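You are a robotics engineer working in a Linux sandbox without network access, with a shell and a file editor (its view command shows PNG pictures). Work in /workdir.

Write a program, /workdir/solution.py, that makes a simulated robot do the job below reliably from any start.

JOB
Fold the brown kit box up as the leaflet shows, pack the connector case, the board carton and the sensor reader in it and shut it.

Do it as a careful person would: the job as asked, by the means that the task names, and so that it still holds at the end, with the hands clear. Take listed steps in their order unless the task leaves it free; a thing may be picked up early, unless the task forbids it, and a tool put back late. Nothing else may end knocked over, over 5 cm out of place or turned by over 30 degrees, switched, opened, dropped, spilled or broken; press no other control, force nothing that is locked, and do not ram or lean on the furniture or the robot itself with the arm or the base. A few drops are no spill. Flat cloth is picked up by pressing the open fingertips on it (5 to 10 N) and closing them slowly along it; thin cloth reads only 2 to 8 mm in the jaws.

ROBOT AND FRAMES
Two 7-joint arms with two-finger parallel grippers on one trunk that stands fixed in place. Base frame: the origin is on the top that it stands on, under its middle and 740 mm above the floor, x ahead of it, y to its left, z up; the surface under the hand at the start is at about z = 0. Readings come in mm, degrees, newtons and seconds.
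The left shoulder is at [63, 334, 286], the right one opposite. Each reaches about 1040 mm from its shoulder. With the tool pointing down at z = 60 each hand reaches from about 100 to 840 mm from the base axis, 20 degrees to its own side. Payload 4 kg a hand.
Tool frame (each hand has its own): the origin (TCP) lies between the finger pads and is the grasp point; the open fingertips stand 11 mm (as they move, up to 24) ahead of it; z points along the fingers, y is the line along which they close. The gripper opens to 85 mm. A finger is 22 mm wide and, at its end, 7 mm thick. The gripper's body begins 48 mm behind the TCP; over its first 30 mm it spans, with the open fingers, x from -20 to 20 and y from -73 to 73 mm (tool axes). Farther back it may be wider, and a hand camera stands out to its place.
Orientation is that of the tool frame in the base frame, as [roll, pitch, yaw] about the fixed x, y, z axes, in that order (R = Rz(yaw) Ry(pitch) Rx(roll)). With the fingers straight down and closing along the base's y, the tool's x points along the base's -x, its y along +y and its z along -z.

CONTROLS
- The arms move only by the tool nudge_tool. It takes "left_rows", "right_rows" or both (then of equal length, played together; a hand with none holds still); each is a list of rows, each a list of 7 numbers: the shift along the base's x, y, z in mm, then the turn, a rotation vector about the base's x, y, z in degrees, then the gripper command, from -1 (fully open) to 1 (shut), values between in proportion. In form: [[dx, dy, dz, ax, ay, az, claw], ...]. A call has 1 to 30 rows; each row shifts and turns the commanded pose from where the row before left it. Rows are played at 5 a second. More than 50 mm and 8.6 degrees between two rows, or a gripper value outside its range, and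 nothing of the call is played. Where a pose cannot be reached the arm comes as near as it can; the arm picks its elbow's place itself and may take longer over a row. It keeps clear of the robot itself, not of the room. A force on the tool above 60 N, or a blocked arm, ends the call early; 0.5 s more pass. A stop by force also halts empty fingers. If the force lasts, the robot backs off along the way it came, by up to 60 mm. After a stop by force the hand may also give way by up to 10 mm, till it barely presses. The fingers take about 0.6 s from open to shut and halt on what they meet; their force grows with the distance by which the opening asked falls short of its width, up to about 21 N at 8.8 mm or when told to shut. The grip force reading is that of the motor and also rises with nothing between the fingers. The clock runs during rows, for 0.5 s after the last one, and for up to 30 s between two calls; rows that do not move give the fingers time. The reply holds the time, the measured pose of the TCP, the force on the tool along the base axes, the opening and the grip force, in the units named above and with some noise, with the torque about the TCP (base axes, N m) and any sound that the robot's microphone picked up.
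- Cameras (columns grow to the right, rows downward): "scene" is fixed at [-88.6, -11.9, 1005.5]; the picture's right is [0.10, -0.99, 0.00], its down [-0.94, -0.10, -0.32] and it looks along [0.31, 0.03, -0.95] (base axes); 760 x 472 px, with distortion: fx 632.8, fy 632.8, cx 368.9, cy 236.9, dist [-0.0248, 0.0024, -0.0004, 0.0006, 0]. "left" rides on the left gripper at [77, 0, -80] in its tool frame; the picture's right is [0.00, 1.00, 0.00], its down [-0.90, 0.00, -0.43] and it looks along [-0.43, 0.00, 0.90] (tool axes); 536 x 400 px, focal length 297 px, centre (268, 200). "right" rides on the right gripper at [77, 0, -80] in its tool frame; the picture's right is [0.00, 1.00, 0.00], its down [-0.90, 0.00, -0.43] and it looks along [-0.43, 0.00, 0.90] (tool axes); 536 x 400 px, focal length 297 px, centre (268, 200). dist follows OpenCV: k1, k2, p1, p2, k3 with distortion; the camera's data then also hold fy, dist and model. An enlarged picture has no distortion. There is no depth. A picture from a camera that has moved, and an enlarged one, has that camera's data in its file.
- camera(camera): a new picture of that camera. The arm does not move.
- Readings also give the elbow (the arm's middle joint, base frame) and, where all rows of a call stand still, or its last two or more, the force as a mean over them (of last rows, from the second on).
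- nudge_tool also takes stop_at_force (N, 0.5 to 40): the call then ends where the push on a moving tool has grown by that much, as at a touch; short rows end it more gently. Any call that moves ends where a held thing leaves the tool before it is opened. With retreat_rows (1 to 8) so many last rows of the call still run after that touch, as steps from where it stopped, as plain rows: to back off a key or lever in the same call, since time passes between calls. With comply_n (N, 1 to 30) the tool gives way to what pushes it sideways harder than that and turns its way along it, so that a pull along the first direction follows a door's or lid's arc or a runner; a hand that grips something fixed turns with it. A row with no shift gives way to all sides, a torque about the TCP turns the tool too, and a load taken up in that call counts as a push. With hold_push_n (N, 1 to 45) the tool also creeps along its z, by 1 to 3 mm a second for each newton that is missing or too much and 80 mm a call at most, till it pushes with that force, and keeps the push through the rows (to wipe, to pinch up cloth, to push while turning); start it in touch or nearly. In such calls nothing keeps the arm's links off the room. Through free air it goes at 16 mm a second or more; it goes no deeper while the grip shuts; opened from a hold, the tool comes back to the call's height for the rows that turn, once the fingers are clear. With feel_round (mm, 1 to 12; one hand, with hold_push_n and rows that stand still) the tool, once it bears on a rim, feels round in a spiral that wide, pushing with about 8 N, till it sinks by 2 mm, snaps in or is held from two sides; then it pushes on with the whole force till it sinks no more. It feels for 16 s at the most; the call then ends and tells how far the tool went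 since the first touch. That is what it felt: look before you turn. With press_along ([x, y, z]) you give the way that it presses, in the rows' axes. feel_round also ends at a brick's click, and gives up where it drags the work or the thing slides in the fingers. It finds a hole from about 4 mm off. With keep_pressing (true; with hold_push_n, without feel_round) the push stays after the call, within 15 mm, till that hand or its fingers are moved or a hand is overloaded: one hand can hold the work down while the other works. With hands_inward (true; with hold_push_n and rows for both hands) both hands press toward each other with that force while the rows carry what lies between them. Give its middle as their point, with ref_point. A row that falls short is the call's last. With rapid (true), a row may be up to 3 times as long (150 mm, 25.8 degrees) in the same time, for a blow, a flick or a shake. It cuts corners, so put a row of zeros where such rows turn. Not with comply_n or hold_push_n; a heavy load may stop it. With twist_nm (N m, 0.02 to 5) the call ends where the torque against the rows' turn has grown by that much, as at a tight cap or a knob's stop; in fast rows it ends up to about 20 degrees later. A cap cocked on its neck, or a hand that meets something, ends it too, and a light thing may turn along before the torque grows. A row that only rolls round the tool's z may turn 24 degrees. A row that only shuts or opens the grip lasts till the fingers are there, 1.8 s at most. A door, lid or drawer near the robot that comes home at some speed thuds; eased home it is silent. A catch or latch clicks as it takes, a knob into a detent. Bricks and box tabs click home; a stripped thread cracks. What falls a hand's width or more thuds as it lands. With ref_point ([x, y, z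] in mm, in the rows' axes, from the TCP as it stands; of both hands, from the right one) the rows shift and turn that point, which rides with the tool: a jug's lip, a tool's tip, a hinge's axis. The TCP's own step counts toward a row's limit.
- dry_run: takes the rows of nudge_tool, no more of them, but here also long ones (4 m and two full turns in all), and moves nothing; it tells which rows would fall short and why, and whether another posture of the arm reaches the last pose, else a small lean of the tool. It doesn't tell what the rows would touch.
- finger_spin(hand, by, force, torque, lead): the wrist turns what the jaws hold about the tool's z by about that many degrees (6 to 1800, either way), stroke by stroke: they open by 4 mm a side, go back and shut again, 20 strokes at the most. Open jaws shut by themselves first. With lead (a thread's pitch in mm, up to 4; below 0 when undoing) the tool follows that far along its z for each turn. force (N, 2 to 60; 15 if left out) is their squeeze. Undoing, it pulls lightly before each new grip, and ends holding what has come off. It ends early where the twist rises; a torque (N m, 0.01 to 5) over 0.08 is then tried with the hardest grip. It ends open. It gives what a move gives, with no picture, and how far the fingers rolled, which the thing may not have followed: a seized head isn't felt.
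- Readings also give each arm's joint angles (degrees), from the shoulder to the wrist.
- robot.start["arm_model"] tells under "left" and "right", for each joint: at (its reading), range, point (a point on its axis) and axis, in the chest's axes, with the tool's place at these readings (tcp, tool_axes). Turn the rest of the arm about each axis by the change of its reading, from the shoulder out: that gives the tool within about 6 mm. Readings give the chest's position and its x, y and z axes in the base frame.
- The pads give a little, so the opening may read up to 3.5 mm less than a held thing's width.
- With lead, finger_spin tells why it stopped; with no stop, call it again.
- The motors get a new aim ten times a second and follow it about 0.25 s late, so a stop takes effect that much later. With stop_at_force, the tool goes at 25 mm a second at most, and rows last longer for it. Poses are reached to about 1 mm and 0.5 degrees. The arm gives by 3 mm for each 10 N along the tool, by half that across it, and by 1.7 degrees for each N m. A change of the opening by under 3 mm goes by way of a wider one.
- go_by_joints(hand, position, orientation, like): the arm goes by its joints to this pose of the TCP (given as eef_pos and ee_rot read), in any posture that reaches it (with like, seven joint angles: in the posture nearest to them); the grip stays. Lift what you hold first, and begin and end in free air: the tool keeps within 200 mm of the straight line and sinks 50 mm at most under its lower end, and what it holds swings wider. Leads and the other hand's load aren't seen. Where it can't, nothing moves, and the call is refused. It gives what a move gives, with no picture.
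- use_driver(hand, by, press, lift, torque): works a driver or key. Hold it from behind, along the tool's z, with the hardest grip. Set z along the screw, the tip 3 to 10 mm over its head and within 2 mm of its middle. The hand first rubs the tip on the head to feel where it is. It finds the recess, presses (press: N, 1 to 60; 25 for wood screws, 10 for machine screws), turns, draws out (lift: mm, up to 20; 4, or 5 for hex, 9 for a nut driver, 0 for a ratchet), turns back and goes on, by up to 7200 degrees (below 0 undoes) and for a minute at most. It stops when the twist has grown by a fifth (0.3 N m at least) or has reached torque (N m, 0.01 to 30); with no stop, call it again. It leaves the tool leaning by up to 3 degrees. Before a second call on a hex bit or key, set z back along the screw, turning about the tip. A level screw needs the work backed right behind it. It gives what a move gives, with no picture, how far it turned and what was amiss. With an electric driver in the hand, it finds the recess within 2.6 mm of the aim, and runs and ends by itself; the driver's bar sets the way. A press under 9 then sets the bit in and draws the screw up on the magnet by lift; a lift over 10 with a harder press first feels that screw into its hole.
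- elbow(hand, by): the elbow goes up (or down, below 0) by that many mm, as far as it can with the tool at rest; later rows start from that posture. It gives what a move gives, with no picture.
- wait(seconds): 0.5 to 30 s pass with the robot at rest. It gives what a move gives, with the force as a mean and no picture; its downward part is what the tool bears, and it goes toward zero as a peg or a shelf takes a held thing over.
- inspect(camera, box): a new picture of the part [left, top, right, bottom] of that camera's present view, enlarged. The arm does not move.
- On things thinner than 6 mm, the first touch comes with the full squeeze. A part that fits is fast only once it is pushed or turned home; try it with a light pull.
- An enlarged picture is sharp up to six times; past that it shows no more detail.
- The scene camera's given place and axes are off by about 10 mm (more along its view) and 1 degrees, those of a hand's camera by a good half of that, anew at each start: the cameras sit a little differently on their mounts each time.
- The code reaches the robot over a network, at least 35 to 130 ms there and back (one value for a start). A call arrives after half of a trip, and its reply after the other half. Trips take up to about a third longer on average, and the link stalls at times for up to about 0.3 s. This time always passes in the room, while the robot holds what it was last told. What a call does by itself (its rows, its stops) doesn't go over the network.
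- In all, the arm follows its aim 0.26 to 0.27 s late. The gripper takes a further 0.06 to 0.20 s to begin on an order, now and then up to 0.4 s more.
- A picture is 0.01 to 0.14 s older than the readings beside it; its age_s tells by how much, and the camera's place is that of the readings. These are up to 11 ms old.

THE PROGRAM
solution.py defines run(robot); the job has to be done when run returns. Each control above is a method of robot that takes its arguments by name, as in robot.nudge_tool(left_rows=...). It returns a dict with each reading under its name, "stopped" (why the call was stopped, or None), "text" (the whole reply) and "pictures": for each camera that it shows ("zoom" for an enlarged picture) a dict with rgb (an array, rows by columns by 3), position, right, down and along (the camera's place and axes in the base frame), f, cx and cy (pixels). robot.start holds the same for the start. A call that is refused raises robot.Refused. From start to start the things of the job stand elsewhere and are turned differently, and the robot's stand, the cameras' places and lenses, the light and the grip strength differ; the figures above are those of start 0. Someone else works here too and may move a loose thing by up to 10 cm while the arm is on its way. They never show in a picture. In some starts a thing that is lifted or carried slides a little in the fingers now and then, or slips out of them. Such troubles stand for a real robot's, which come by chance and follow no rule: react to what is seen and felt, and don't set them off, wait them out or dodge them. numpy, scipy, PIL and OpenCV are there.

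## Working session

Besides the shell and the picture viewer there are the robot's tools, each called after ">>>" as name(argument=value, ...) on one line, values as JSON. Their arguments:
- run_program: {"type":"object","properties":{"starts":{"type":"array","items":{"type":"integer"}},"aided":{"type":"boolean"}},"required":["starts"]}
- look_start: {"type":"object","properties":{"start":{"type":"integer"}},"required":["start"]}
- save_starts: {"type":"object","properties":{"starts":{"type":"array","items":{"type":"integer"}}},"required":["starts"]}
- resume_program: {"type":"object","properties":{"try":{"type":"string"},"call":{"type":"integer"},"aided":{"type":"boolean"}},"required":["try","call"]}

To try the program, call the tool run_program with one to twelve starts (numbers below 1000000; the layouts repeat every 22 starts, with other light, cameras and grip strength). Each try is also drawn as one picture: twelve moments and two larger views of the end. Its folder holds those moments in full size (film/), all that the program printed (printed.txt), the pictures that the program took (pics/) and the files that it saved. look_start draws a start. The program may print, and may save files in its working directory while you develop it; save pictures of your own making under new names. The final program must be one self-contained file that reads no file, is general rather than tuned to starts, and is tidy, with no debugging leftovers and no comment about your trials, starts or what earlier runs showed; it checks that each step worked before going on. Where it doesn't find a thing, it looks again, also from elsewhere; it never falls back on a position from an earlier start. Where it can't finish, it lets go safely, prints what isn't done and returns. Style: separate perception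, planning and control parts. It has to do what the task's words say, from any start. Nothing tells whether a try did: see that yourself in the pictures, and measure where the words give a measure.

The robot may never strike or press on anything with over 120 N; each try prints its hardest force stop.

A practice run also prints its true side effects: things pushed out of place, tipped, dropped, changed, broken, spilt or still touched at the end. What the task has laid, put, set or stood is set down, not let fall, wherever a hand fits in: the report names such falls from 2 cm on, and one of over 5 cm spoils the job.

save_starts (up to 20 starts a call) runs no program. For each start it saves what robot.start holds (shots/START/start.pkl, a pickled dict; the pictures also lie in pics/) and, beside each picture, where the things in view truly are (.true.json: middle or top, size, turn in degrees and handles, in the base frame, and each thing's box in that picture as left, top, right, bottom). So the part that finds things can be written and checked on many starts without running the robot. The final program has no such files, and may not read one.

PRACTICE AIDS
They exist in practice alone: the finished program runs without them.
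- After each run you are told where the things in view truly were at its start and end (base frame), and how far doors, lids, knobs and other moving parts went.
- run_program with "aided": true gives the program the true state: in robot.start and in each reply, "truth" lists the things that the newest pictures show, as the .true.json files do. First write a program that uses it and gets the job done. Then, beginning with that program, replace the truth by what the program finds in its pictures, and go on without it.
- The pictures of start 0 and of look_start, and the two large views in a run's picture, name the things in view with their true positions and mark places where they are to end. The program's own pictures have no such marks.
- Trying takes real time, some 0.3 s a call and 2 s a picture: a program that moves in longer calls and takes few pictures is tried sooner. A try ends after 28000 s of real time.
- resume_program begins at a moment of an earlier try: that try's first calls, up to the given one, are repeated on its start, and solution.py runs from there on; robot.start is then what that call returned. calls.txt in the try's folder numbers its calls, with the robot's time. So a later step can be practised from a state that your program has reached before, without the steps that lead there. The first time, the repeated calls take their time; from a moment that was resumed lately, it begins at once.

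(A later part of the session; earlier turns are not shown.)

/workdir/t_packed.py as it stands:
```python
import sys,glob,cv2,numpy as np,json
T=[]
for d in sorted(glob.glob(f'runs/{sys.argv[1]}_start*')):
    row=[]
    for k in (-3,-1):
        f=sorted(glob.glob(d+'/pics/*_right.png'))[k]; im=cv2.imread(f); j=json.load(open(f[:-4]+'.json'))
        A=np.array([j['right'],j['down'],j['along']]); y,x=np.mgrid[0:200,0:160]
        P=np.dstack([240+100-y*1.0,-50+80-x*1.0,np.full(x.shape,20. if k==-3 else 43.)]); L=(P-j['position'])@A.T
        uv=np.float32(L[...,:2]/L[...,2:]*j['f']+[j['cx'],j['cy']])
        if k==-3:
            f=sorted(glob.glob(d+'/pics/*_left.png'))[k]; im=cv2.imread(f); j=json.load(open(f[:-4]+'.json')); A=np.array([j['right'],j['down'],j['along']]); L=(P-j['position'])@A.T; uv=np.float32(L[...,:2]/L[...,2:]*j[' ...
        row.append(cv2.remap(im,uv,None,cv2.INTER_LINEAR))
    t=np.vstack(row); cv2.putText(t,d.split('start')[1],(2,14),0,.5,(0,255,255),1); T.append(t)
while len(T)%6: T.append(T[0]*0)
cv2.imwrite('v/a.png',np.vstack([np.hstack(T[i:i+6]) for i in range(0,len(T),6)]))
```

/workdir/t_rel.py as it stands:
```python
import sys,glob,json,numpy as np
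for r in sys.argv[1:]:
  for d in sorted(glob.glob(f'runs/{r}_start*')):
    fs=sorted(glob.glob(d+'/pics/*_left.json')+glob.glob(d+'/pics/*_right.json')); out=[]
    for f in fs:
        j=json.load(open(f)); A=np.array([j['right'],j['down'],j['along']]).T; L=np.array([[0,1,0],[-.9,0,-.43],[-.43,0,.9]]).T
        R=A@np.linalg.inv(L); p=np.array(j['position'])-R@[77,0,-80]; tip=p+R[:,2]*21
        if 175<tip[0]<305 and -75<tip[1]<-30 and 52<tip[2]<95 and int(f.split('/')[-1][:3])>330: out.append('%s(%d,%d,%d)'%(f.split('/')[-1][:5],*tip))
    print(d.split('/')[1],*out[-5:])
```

```bash
cd /workdir && python3 t_packed.py 095 && python3 t_rel.py 095
```

```text
095_start154 399_r(241,-54,59) 432_l(200,-51,69) 452_l(274,-48,63) 471_r(239,-44,63)
095_start155 406_r(240,-50,62) 440_l(195,-47,70) 460_l(269,-47,71) 479_r(231,-42,67)
095_start156 402_r(241,-50,62) 436_l(198,-48,68) 456_l(274,-42,66) 475_r(233,-43,61)
095_start157 398_r(238,-49,62) 431_l(198,-45,66) 451_l(266,-44,64) 470_r(229,-39,61)
095_start158 417_r(237,-49,62) 451_l(196,-44,67) 471_l(267,-47,67) 490_r(228,-42,63)
095_start160 407_r(241,-50,62) 441_r(198,-49,67) 460_l(274,-48,67) 479_r(233,-43,65)
095_start162 390_r(240,-51,62) 423_l(198,-48,67) 443_l(271,-49,66) 459_r(231,-44,62)
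095_start163 422_r(238,-50,62) 455_l(193,-44,69) 475_l(269,-46,67) 494_r(231,-42,62)
095_start167 434_r(240,-51,62) 468_l(198,-45,68) 488_l(271,-45,65) 507_r(231,-44,62)
095_start170 406_r(240,-50,62) 440_l(200,-46,70) 460_l(272,-48,66) 483_r(230,-45,64)
095_start172 417_r(240,-50,62) 450_l(196,-44,72) 470_l(271,-44,67) 490_r(230,-44,62)
095_start173 420_r(239,-49,61) 453_l(196,-44,69) 473_l(269,-45,66) 492_r(232,-43,65)
```

View /workdir/v/a.png

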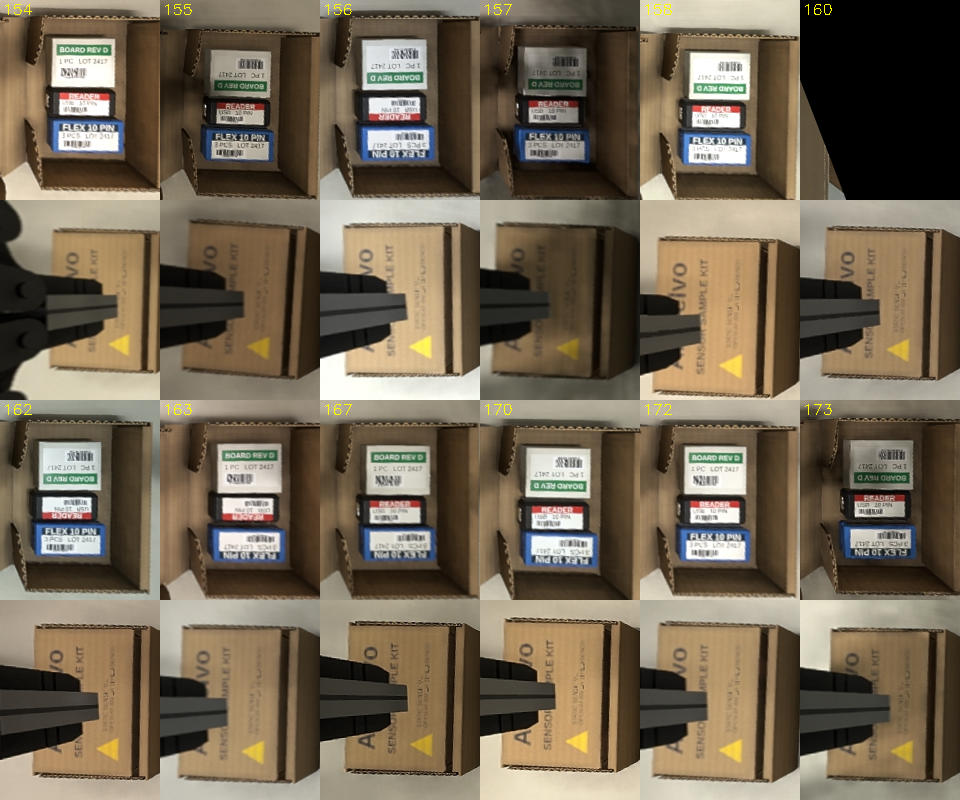

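```bash
cd /workdir && cat t_packed.py; ls runs/095_start160/pics | grep png | tail -20; tail -75 runs/095_start160/calls.txt | cut -c1-170
```

```text
import sys,glob,cv2,numpy as np,json
T=[]
for d in sorted(glob.glob(f'runs/{sys.argv[1]}_start*')):
    row=[]
    for k in (-3,-1):
        f=sorted(glob.glob(d+'/pics/*_right.png'))[k]; im=cv2.imread(f); j=json.load(open(f[:-4]+'.json'))
        A=np.array([j['right'],j['down'],j['along']]); y,x=np.mgrid[0:200,0:160]
        P=np.dstack([240+100-y*1.0,-50+80-x*1.0,np.full(x.shape,20. if k==-3 else 43.)]); L=(P-j['position'])@A.T
        uv=np.float32(L[...,:2]/L[...,2:]*j['f']+[j['cx'],j['cy']])
        if k==-3:
            f=sorted(glob.glob(d+'/pics/*_left.png'))[k]; im=cv2.imread(f); j=json.load(open(f[:-4]+'.json')); A=np.array([j['right'],j['down'],j['along']]); L=(P-j['position'])@A.T; uv=np.float32(L[...,:2]/L[...,2:]*j['f']+[j['cx'],j['cy']])
        row.append(cv2.remap(im,uv,None,cv2.INTER_LINEAR))
    t=np.vstack(row); cv2.putText(t,d.split('start')[1],(2,14),0,.5,(0,255,255),1); T.append(t)
while len(T)%6: T.append(T[0]*0)
cv2.imwrite('v/a.png',np.vstack([np.hstack(T[i:i+6]) for i in range(0,len(T),6)]))
410_left.png
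411_right.png
426_left.png
427_right.png
433_right.png
441_right.png
445_left.png
446_right.png
452_left.png
460_left.png
465_left.png
466_right.png
472_right.png
479_right.png
482_left.png
483_right.png
487_right.png
488_left.png
515_left.png
516_right.png
390 805.5 s nudge_tool
391 807.1 s nudge_tool
392 808.6 s nudge_tool
393 808.8 s camera
394 813.0 s go_by_joints
395 815.5 s go_by_joints
396 816.6 s nudge_tool
397 816.7 s camera
398 816.9 s camera
399 829.7 s go_by_joints
400 837.9 s go_by_joints
401 839.2 s nudge_tool
402 841.9 s nudge_tool
403 842.0 s camera
404 844.0 s nudge_tool
405 845.6 s nudge_tool
406 852.4 s nudge_tool
407 857.7 s nudge_tool
408 861.0 s nudge_tool
409 862.7 s nudge_tool
410 864.1 s nudge_tool
411 864.3 s camera
412 866.3 s nudge_tool
413 868.4 s go_by_joints
414 870.1 s go_by_joints
415 871.2 s nudge_tool
416 871.4 s camera
417 871.5 s camera
418 880.0 s go_by_joints
419 884.1 s go_by_joints
420 885.5 s nudge_tool
421 888.2 s nudge_tool
422 888.4 s camera
423 890.5 s nudge_tool
424 892.3 s nudge_tool
425 896.2 s nudge_tool
426 899.5 s nudge_tool
427 901.4 s nudge_tool
428 902.9 s nudge_tool
429 903.0 s camera
430 907.4 s nudge_tool
431 907.5 s camera
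432 907.7 s camera
433 916.5 s go_by_joints
434 920.0 s go_by_joints
435 921.2 s nudge_tool
436 921.4 s camera
437 921.5 s camera
438 923.2 s nudge_tool
439 924.5 s nudge_tool
440 926.2 s nudge_tool
441 930.1 s nudge_tool
442 933.2 s nudge_tool
443 934.5 s nudge_tool
444 936.9 s nudge_tool
445 938.0 s nudge_tool
446 939.3 s nudge_tool
447 940.5 s nudge_tool
448 941.8 s nudge_tool
449 943.1 s nudge_tool
450 944.5 s nudge_tool
451 945.3 s nudge_tool
452 946.8 s nudge_tool
453 947.9 s nudge_tool
454 948.7 s nudge_tool
455 950.2 s nudge_tool
456 952.1 s nudge_tool
457 953.5 s nudge_tool
458 954.8 s nudge_tool
459 956.2 s nudge_tool
460 957.8 s go_by_joints
461 959.9 s go_by_joints
462 960.9 s nudge_tool
463 961.1 s camera
464 961.2 s camera
```

View /workdir/runs/095_start160/film.png

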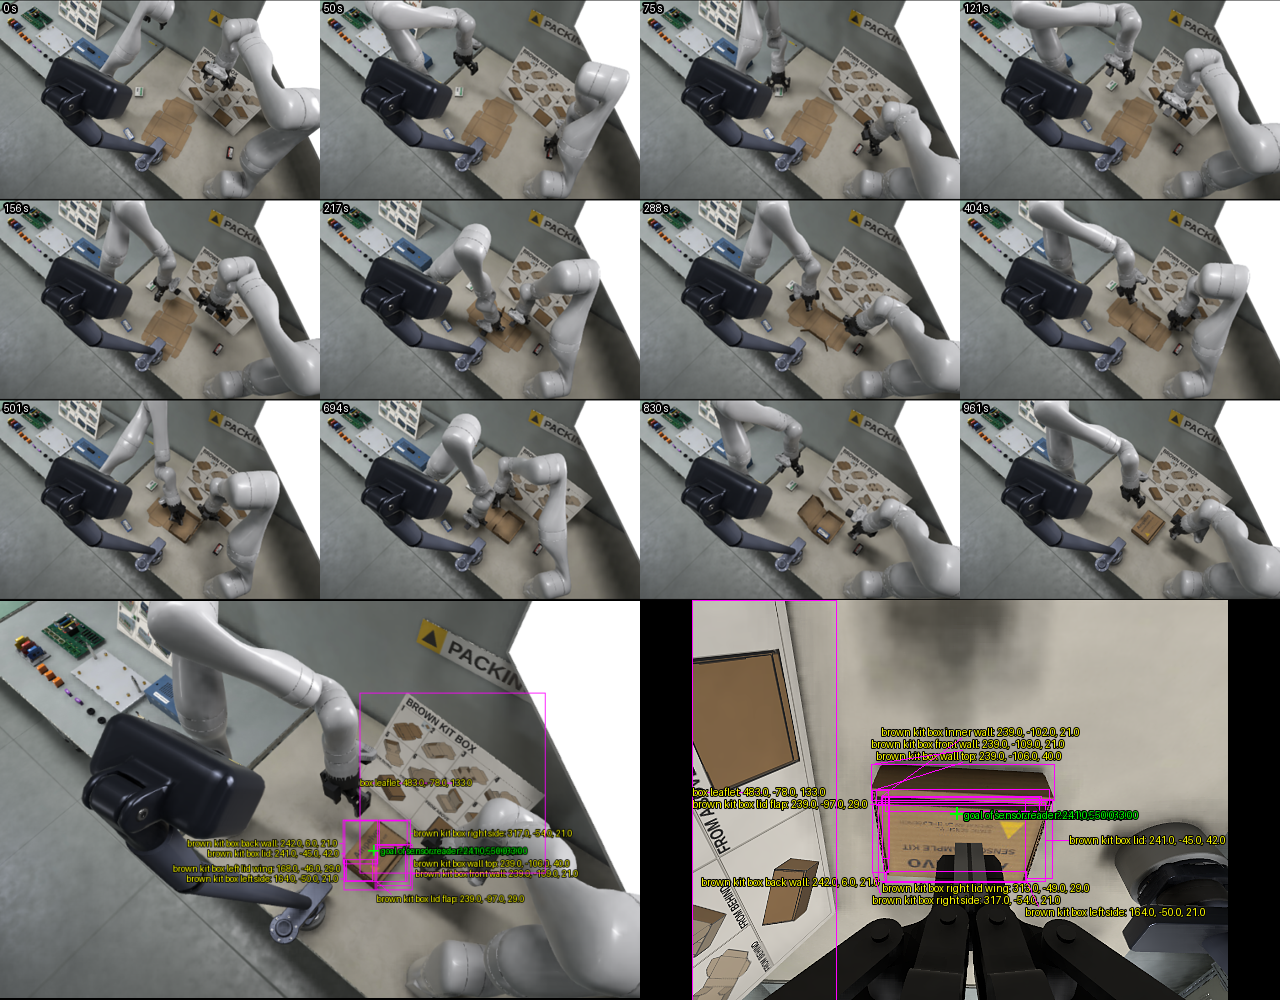

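```bash
cd /workdir && python3 -c "
import cv2,numpy as np
d='runs/095_start160/pics/'
cv2.imwrite('v/b160.png',np.hstack([cv2.imread(d+f) for f in ('479_right.png','482_left.png','483_right.png')]))"
```

```text
(no output)
```

View /workdir/v/b160.png

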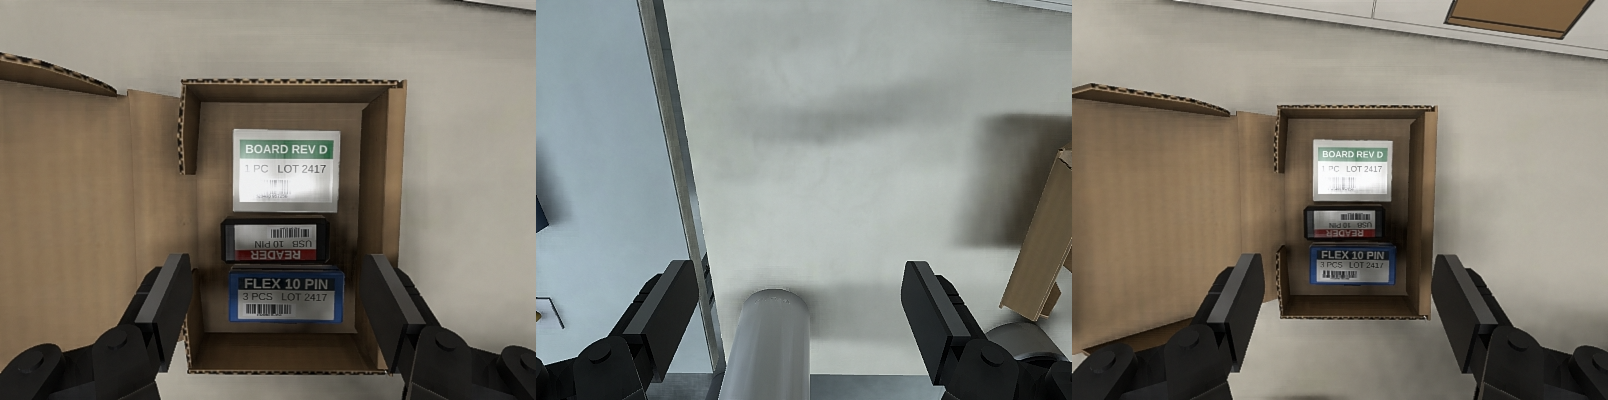

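```bash
cd /workdir; ls v | head -80; ls exp
```

```text
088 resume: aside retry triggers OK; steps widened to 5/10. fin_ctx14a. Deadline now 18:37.
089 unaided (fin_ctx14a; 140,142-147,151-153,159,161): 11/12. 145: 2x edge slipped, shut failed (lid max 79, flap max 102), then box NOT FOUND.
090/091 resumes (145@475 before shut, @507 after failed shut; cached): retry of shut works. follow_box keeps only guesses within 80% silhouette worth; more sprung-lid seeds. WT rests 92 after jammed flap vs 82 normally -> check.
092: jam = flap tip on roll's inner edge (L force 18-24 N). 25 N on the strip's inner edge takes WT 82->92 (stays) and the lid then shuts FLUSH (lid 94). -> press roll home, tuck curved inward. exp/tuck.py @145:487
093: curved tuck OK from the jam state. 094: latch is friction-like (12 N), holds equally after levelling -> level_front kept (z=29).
a.png
b160.png
f1.png
f2.png
g1.png
g2.png
g3.png
m0.png
m12.png
m18.png
m6.png
r077_08.png
r077_09.png
r077_11.png
r079_08.png
r079_09.png
r079_11.png
s008.png
s011.png
s016.png
s017.png
s184.png
s233.png
s234.png
aside.py
head.py
pack127.py
probe.py
pull.py
rest.py
roll1.py
roll2.py
roll3.py
roll4.py
roll5.py
roll6.py
shut.py
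slide1.py
tuck.py
var.json
```

```bash
cd /workdir && sed -n 280,345p fin/f_skills.py
```

```text
            if a <= 90:
                v, z = polar(143.6, a)
                v, z = v + 1.5 - np.interp(a, (70, 90), (35, 0)) * np.tan(np.radians(lean[1])), max(z - 35, 12)
            else:
                v, z = np.add(polar(68, a), polar(1.5, a - 90)) + [0, 40.5]
            return box.tip((0, BASE_V + v + PAD_HALF_WIDTH, z - 3), 90, lean)
        hold, start = Hold((0, 0), -90, (13, -24)), box.tip((0, 234, 95), 90, (8, 0))
        if self.angles["back wall"] + self.angles["lid"] < 10:
            self.engage(LEFT, hold, [on_wing(0, 26, z) for z in (55, 9, 9)], 20)
            rig.go({LEFT: on_wing(0, 0)}, 5, 1)
            rig.go({LEFT: [on_wing(a, 0) for a in range(6, 48, 6)]}, 12)
            rig.go({LEFT: [on_wing(30, 0), on_wing(18, 0), on_wing(18, 26), on_wing(18, 26, 50)]}, 20)
            rig.go({LEFT: [start, raised(start, -83)]})
            rig.trim(LEFT)
        else:
            self.engage(LEFT, hold, [start, raised(start, -83), raised(start, -83)], 20)
        rig.go({LEFT: [behind(a) for a in range(12, 103, 10)]}, 12, 2)
        rig.go({LEFT: [behind(a) for a in range(90, 30, -10)] + [raised(start, -50)]}, 25)
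        rig.lift(RIGHT, by=60)

    def corner(self, v, z, cam, across, tilt, w, toward, side=0):
        """The pose with the fingertip corner that leads in a direction at v, z; side picks a finger by its v."""
        R = turn([-tilt, 0, 0]) @ tool_axes(cam, (across, 0))
        ys = [s * y for s in (-1, 1) if side * s * R[1, 1] >= 0 for y in (w / 2, w / 2 + PAD_THICKNESS)]
        corners = np.array([(x, y, finger_length(w)) for x in (-PAD_HALF_WIDTH, PAD_HALF_WIDTH) for y in ys]) @ R.T
        best = corners[np.argmax(corners[:, 1:] @ toward)]
        return self.box.place(Pose(np.array([-corners[:, 0].mean(), v - best[1], z - best[2]]), R, w))

    def shut(self):
        """The left hand leads the lid down and backs the box, while the right one tucks the flap in."""
        rig, span = self.rig, 62.0

        def edge(v, z, tilt=-20):
            return self.corner(v, z, -90, np.interp(z, (55, 113), (13, 8)), tilt, 0, (1, -1))

        def behind(a):
            if a <= 60:
                v, z = polar(143.6, a)
                return self.corner(BASE_V + v - 10, z - 22, 0, 16, 38, span, (-1, 0), -1)
            v, z = polar(np.interp(a, (60, 90), (118, 94)), a)
            return self.corner(BASE_V + v + 1.5, z + 1.5, 0, 14, 40, span, (-1, 0), -1)

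        def on_lid(a):
            (v, z), (out, rise) = polar(55, 90 + a), polar(1.5, a)
            return self.corner(BASE_V + v + out, 40.5 + z + rise, 0, 12, 42, span, (-out, -rise), -1)

        def fork(a, off=0.0):
            """One finger behind the back wall, the other on the lid."""
            tilt = np.interp(a, (52, 90), (42, 14))
            v, (cos, sin) = 59.0 - polar(span, tilt)[0], polar(1.0, a)
            return self.corner(v, 40.5 + ((BASE_V - v) * cos + 1.5 + off) / sin, 0, 12, tilt, span, (0.3, -1), -1)
        rear = self.box.local(Shape(self.box, self.angles).points)[:, 1].max()
        ready = self.corner(max(rear + 14, 175), 45, 0, 16, 38, span, (-1, 0), -1)
        self.hover({RIGHT: edge(-45, 68), LEFT: raised(ready, 80)}, 45)
        rig.go({RIGHT: edge(-45, 53), LEFT: ready}, 20, 1)
        rig.trim(*HANDS)
        rig.go({RIGHT: edge(-45, 39)}, 5)
        rig.press(RIGHT, 25)
        rig.go({LEFT: [behind(a) for a in range(30, 91, 10)]}, 12)
        rig.go({LEFT: [on_lid(a) for a in (10, 20, 30, 40, 46)] + [fork(52)]}, 8, 1)
        if rig.force(LEFT)[2] > 6:
            raise Fault("a wing caught on a side")
        rig.go({RIGHT: raised(rig.aim[RIGHT], 14)}, 5)
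        rig.go({RIGHT: [edge(-64, 60), edge(-64, 113), edge(-43, 113), edge(-43, 104)]}, 20, 1)
        rig.trim(RIGHT)
        for a, *place in TUCK:
```

```bash
cd /workdir
cat fin/a_geom.py fin/e_rig.py
```

```text
"""Fold the brown kit box, pack the connector case, the board carton and the sensor reader, and shut it.

Parts: geometry, perception, planning, control, and the job made of them.  Lengths are in mm, angles in degrees.
"""
import contextlib
import functools
import itertools
import re
from collections import namedtuple

import cv2
import numpy as np
from scipy.optimize import least_squares
from scipy.spatial.transform import Rotation

# --------------------------------------------------------------------------
# Geometry
# --------------------------------------------------------------------------

HANDS = LEFT, RIGHT = "left", "right"
UP = np.array([0.0, 0.0, 1.0])
PAD_HALF_WIDTH, PAD_THICKNESS, FULL_OPENING, MAX_ROWS = 11.0, 6.5, 85.0, 30

Pose = namedtuple("Pose", "p R w")  # TCP, tool axes, opening


class Fault(Exception):
    """A step did not go as planned."""


def unit(v):
    v = np.asarray(v, float)
    return v / np.linalg.norm(v, axis=-1, keepdims=True)


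def polar(radius, degrees):
    return radius * np.cos(np.radians(degrees)), radius * np.sin(np.radians(degrees))


def heading(degrees):
    return np.array([*polar(1.0, degrees), 0.0])


def azimuth(v):
    return float(np.degrees(np.arctan2(v[1], v[0])))


def wrap(degrees, period=360.0):
    return (degrees + period / 2) % period - period / 2


def turn(rotation_vector):
    """Matrix of a rotation vector."""
    return cv2.Rodrigues(np.radians(np.asarray(rotation_vector, float)))[0]


def turn_vector(R):
    return Rotation.from_matrix(R).as_rotvec(degrees=True)


def other(hand):
    return LEFT if hand == RIGHT else RIGHT


def tool_axes(cam, lean=(0.0, 0.0)):
    """Fingers down, camera side toward azimuth cam, wrist leaning by the level vector lean."""
    x = heading(cam)
    return turn([-lean[1], lean[0], 0.0]) @ np.column_stack([x, np.cross(-UP, x), -UP])


def cam_and_lean(R):
    """The inverse of tool_axes."""
    back = -R[:, 2]
    flat = np.hypot(back[0], back[1])
    lean = back[:2] * (np.degrees(np.arctan2(flat, back[2])) / max(flat, 1e-9))
    return azimuth(turn([lean[1], -lean[0], 0.0]) @ R[:, 0]), lean


def finger_length(opening):
    """How far the fingertips stand ahead of the TCP."""
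    return float(np.interp(opening, [0, 10, 20, 30, 42, 55, 65, 75, 85],
                           [24, 24, 23.7, 23, 21.7, 19.6, 17.3, 14.5, 11]))


def tip_pose(point, R, w=0.0, offset=0.0):
    """The fingertips' middle (plus offset along tool y) over point, their lowest corner at its height."""
    p = np.asarray(point, float) - R @ [0.0, offset, finger_length(w)]
    drop = PAD_HALF_WIDTH * abs(R[2, 0]) + (w / 2 + PAD_THICKNESS) * abs(R[2, 1]) - finger_length(w) * R[2, 2]
    return Pose(np.array([p[0], p[1], point[2] + drop]), R, w)


def raised(pose, by):
    return pose._replace(p=pose.p + by * UP)


class Frame:
    """Level axes u, v of a thing on the bench; yaw is the azimuth of u."""

    def __init__(self, x, y, yaw):
        self.centre, self.yaw = np.array([x, y, 0.0]), float(yaw)
        self.axes = np.column_stack([heading(yaw), heading(yaw + 90), UP])

    def world(self, points):
        return self.centre + np.asarray(points, float) @ self.axes.T

    def local(self, points):
        return (np.asarray(points, float) - self.centre) @ self.axes

    def place(self, pose):
        """A pose given in these axes, in the base frame."""
        return Pose(self.world(pose.p), self.axes @ pose.R, pose.w)

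    def tip(self, point, cam, lean=(0.0, 0.0), w=0.0):
        return self.place(tip_pose(point, tool_axes(cam, lean), w))

    def toward(self, goal, t):
        centre = self.centre + t * (goal.centre - self.centre)
        return Frame(centre[0], centre[1], self.yaw + t * wrap(goal.yaw - self.yaw))

    def apart(self, frame, radius):
        """How far a point at that radius may lie from its place in the other frame."""
        return np.linalg.norm(self.centre - frame.centre) + radius * np.radians(abs(wrap(self.yaw - frame.yaw)))


# The blank, with v toward the lid.  It is worked with u pointing away from the robot, hence "far" and "near".
CARD, CREASE_Z = 3.0, 1.5
BASE_U, BASE_V, SIDE_V, LID_U, LID_V = 76.5, 56.6, 53.3, 72.0, 198.7
SIDES = {"far": 1, "near": -1}
ENDS = {"back": 1, "front": -1}

Panel = namedtuple("Panel", "parent hinge out outline")  # out: azimuth from the hinge to the free edge


def mirrored(half):
    return half + [(-u, v) for u, v in half[::-1]]


def blank_panels():
    panels = {
        "base": Panel(None, None, None, mirrored([(BASE_U, -BASE_V), (BASE_U, BASE_V)])),
        "front wall": Panel("base", (0, -BASE_V), -90, mirrored([(76.5, -BASE_V), (76.5, -96)])),
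        "wall top": Panel("front wall", (0, -96), -90, mirrored([(73.3, -96), (73.3, -103)])),
        "inner wall": Panel("wall top", (0, -103), -90, mirrored([(73.3, -103), (70.3, -138.3)])),
        "back wall": Panel("base", (0, BASE_V), 90, mirrored([(76.5, BASE_V), (76.5, 95.6)])),
        "lid": Panel("back wall", (0, 95.6), 90, mirrored([(72.7, 95.6), (72.7, 199.5)])),
        "flap": Panel("lid", (0, LID_V), 90, mirrored([(67, LID_V), (55.6, 229.7)]))}
    for side, s in SIDES.items():
        def flipped(outline):
            return [(s * u, v) for u, v in outline]
        panels[f"{side} side"] = Panel("base", (s * BASE_U, 0), 90 - 90 * s, flipped(
            [(BASE_U, -SIDE_V), (115.5, -SIDE_V), (115.5, SIDE_V), (BASE_U, SIDE_V)]))
        panels[f"{side} wing"] = Panel("lid", (s * LID_U, 0), 90 - 90 * s, flipped(
            [(LID_U, 101), (84, 107.8), (95, 119.8), (102.7, 138.5), (102.7, 180.9), (LID_U, 192.1)]))
        for end, t in ENDS.items():
            reach = 99.7 if t > 0 else 102.7
            panels[f"{side} {end} ear"] = Panel(f"{side} side", (0, t * SIDE_V), 90 * t, flipped(
                [(79.5, t * SIDE_V), (113.6, t * SIDE_V), (113.6, t * (reach - 20)),
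                 (103, t * reach), (79.5, t * reach)]))
    return panels


PANELS = blank_panels()
BLANK_CORNERS = np.array([(u, v, 0.0) for panel in PANELS.values() for u, v in panel.outline])


def placements(frame, angles):
    """Rotation and shift that take each panel from the flat blank to its place."""
    placed = {"base": (frame.axes, frame.centre)}
    for name, panel in list(PANELS.items())[1:]:
        R, t = placed[panel.parent]
        fold, hinge = turn(heading(panel.out - 90) * angles[name]), np.array([*panel.hinge, CREASE_Z])
        placed[name] = R @ fold, t + R @ (hinge - fold @ hinge)
    return placed


ITEM_HEIGHT = 17.0
ITEMS = {"connector case": (32.0, 70.0), "board carton": (48.0, 62.0), "sensor reader": (28.0, 66.0)}


# --------------------------------------------------------------------------
# Control
# --------------------------------------------------------------------------

def claw(opening):
    return float(np.clip(1 - 2 * opening / FULL_OPENING, -1, 1))


class Rig:
    """Moves the hands along waypoints and keeps track of what they were last told."""

    def __init__(self, robot, room):
        self.robot, self.room, self.reply, self.sounds = robot, room, robot.start, []
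        self.aim = {hand: self.measured(hand) for hand in HANDS}
        self.sag = {hand: np.zeros(3) for hand in HANDS}  # from the controller's aim to ours

    def measured(self, hand):
        R = Rotation.from_euler("xyz", self.reply[hand + "_ee_rot"], degrees=True).as_matrix()
        width = float(np.clip(self.reply[hand + "_width"], 0, FULL_OPENING))
        return Pose(np.array(self.reply[hand + "_eef_pos"], float), R, width)

    def force(self, hand):
        return np.array(self.reply[hand + "_ft_force"], float)

    def joints(self):
        return {hand: np.array(self.reply[hand + "_joint angles"], float) for hand in HANDS}

    def widths(self):
        return {hand: self.measured(hand).w for hand in HANDS}

    def call(self, name, **arguments):
        try:
            reply = getattr(self.robot, name)(**arguments)
        except self.robot.Refused as refusal:
            raise Fault(f"{name} was refused: {refusal}") from refusal
        if "left_eef_pos" in reply:
            self.reply = reply
        for line in reply["text"].splitlines():
            if "heard" in line:
                self.sounds += re.findall(r"\w+", line)
        return reply

    def view(self, hand):
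        picture = self.call("camera", camera=hand)["pictures"][hand]
        return View(hand, picture, self.room.body(self.joints(), self.widths()))

    def trim(self, *hands):
        """Count the next rows from where the hands truly are, which makes up for the arms' sag."""
        for hand in hands:
            self.sag[hand] = self.sag[hand] + self.measured(hand).p - self.aim[hand].p
            self.aim[hand] = self.measured(hand)._replace(w=self.aim[hand].w)

    def restart(self):
        """After a stop the controller aims at where the hands are."""
        for hand in HANDS:
            pose = self.measured(hand)
            self.aim[hand] = Pose(pose.p + self.sag[hand], pose.R, self.aim[hand].w)

    def go(self, ways, step=39.0, settle=0, **options):
        """Play waypoints (a pose or a list of them for each hand), step mm a row, then settle rows at rest."""
        ways = {hand: [way] if isinstance(way, Pose) else list(way) for hand, way in ways.items()}
        rows = subdivide({hand: self.aim[hand] for hand in ways}, ways, step)
        self.play({hand: poses + poses[-1:] * settle for hand, poses in rows.items()}, **options)

    def play(self, rows, carrying=False, **options):
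        """Card that brushes both fingers counts as a held thing, so its leaving only matters when carrying."""
        while rows:
            steps = {}
            for hand, poses in rows.items():
                poses = [self.aim[hand]] + poses[:MAX_ROWS]
                steps[hand + "_rows"] = [[*map(float, b.p - a.p), *map(float, turn_vector(b.R @ a.R.T)), claw(b.w)]
                                         for a, b in zip(poses, poses[1:])]
            reply = self.call("nudge_tool", **steps, **options)
            self.aim.update({hand: poses[:MAX_ROWS][-1] for hand, poses in rows.items()})
            if reply["stopped"] or "out of reach" in reply["text"]:
                self.restart()
                row = re.search(r"row (\d+)", reply["stopped"] or "")
                if carrying or not row or "left the tool" not in reply["stopped"]:
                    raise Fault(reply["stopped"] or "a pose was out of reach")
                done = min(int(row.group(1)), len(next(iter(rows.values())))) - 1
                first = subdivide(self.aim, {hand: [poses[done]] for hand, poses in rows.items()}, 20.0)
                rows = {hand: first[hand] + poses[done + 1:] for hand, poses in rows.items()}
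            else:
                rows = {hand: poses[MAX_ROWS:] for hand, poses in rows.items() if poses[MAX_ROWS:]}

    def press(self, hand, force):
        """Press down with a hand and keep that up until it moves again."""
        still = [[0.0] * 6 + [claw(self.aim[hand].w)]] * 5
        self.call("nudge_tool", **{hand + "_rows": still},
                  hold_push_n=force, press_along=[0, 0, -1], keep_pressing=True)

    def swing(self, hand, pose, q):
        """Move one arm by its joints."""
        self.call("go_by_joints", hand=hand, position=[float(a) for a in pose.p], like=[float(a) for a in q],
                  orientation=[float(a) for a in Rotation.from_matrix(pose.R).as_euler("xyz", degrees=True)])
        self.aim[hand], self.sag[hand] = pose._replace(w=self.aim[hand].w), np.zeros(3)
        if self.reply["stopped"]:
            self.restart()
            raise Fault(self.reply["stopped"])

    def forecast(self, ways):
        return self.room.forecast(subdivide(self.aim, ways, 39.0), self.joints(), self.widths())

    def can_rise(self, hand, by):
        """Whether the arm stays off the lamp if its hand goes straight up by that much."""
        q = self.forecast({hand: [raised(self.aim[hand], by)]}).q
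        return by <= 2 or q is None or self.room.has_headroom(hand, q)

    def fly(self, goals, spare=0.0, lowest=0.0):
        """Take the hands through free air to the goals, the right elbow by spare mm more off the lamp."""
        room = self.room
        heights = {hand: max(lowest, flying_height(room.box, hand, self.aim[hand], goals.get(hand, self.aim[hand])))
                   for hand in HANDS}

        def aloft(hand, pose):
            return raised(pose, max(0.0, heights[hand] + 24 - pose.p[2]))

        def risen(hand):
            """Straight above where a hand is; stood upright if its wrist would meet something."""
            pose = aloft(hand, self.aim[hand])
            upright = pose._replace(R=tool_axes(cam_and_lean(pose.R)[0], room.arms[hand].ease(pose.p)))
            return max(pose, upright, key=lambda goal: min(0, *self.forecast({hand: [goal]})[:2]))
        for hand, goal in goals.items():
            if goal is not RESTS[hand] and not self.can_rise(hand, heights[hand] + 24 - self.aim[hand].p[2]):
                self.fly({hand: RESTS[hand]})
        up = {hand: risen(hand) for hand in goals}
        above = {hand: aloft(hand, goal) for hand, goal in goals.items()}
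        postures = {hand: room.posture(hand, pose, spare) for hand, pose in above.items()}
        if any(q is None for q in postures.values()):
            raise Fault("a pose is out of reach")
        direct = {hand: [up[hand], above[hand], goals[hand]] for hand in goals}
        slack, clearance, q = self.forecast(direct)
        if slack > 2 and clearance > 5 and all(np.abs(q[h] - postures[h])[[0, 2]].max() < 6 for h in goals):
            return self.go(direct, settle=1)
        if any(up[hand].p[2] > self.aim[hand].p[2] + 2 for hand in goals):
            self.go(up)
        widths = {hand: max(self.aim[hand].w, goals.get(hand, self.aim[hand]).w) for hand in HANDS}
        for hand, pose, q in route(room, self.joints(), self.aim, above, widths, heights, spare):
            self.swing(hand, pose, q)
        self.go(goals, settle=1)

    def lift(self, *hands, by=45.0):
        self.go({hand: [raised(self.aim[hand], 9), raised(self.aim[hand], by)] for hand in hands}, 20)

    def lower(self, hand, goal):
        """Lower what a hand holds till it bears, a little past the goal at most; tell how far above that it is."""
        with contextlib.suppress(Fault):
            self.go({hand: raised(goal, -4)}, 5, carrying=True, stop_at_force=4)
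        return self.aim[hand].p[2] - goal.p[2]

    def withdraw(self):
        """Let go of whatever is in the fingers, and lift the hands that are low as far as they go freely."""
        for hand in HANDS:
            width = self.measured(hand).w
            if width > self.aim[hand].w + 3:
                with contextlib.suppress(Fault):
                    self.go({hand: self.aim[hand]._replace(w=min(width + 8, FULL_OPENING))}, settle=3)
        for hand in sorted(HANDS, key=lambda hand: self.force(hand)[2]):
            free = next((by for by in (60, 45, 30, 15) if self.can_rise(hand, by)), 0)
            if free and self.aim[hand].p[2] < 150:
                with contextlib.suppress(Fault):
                    self.go({hand: raised(self.aim[hand], free)}, 5, stop_at_force=25)
```

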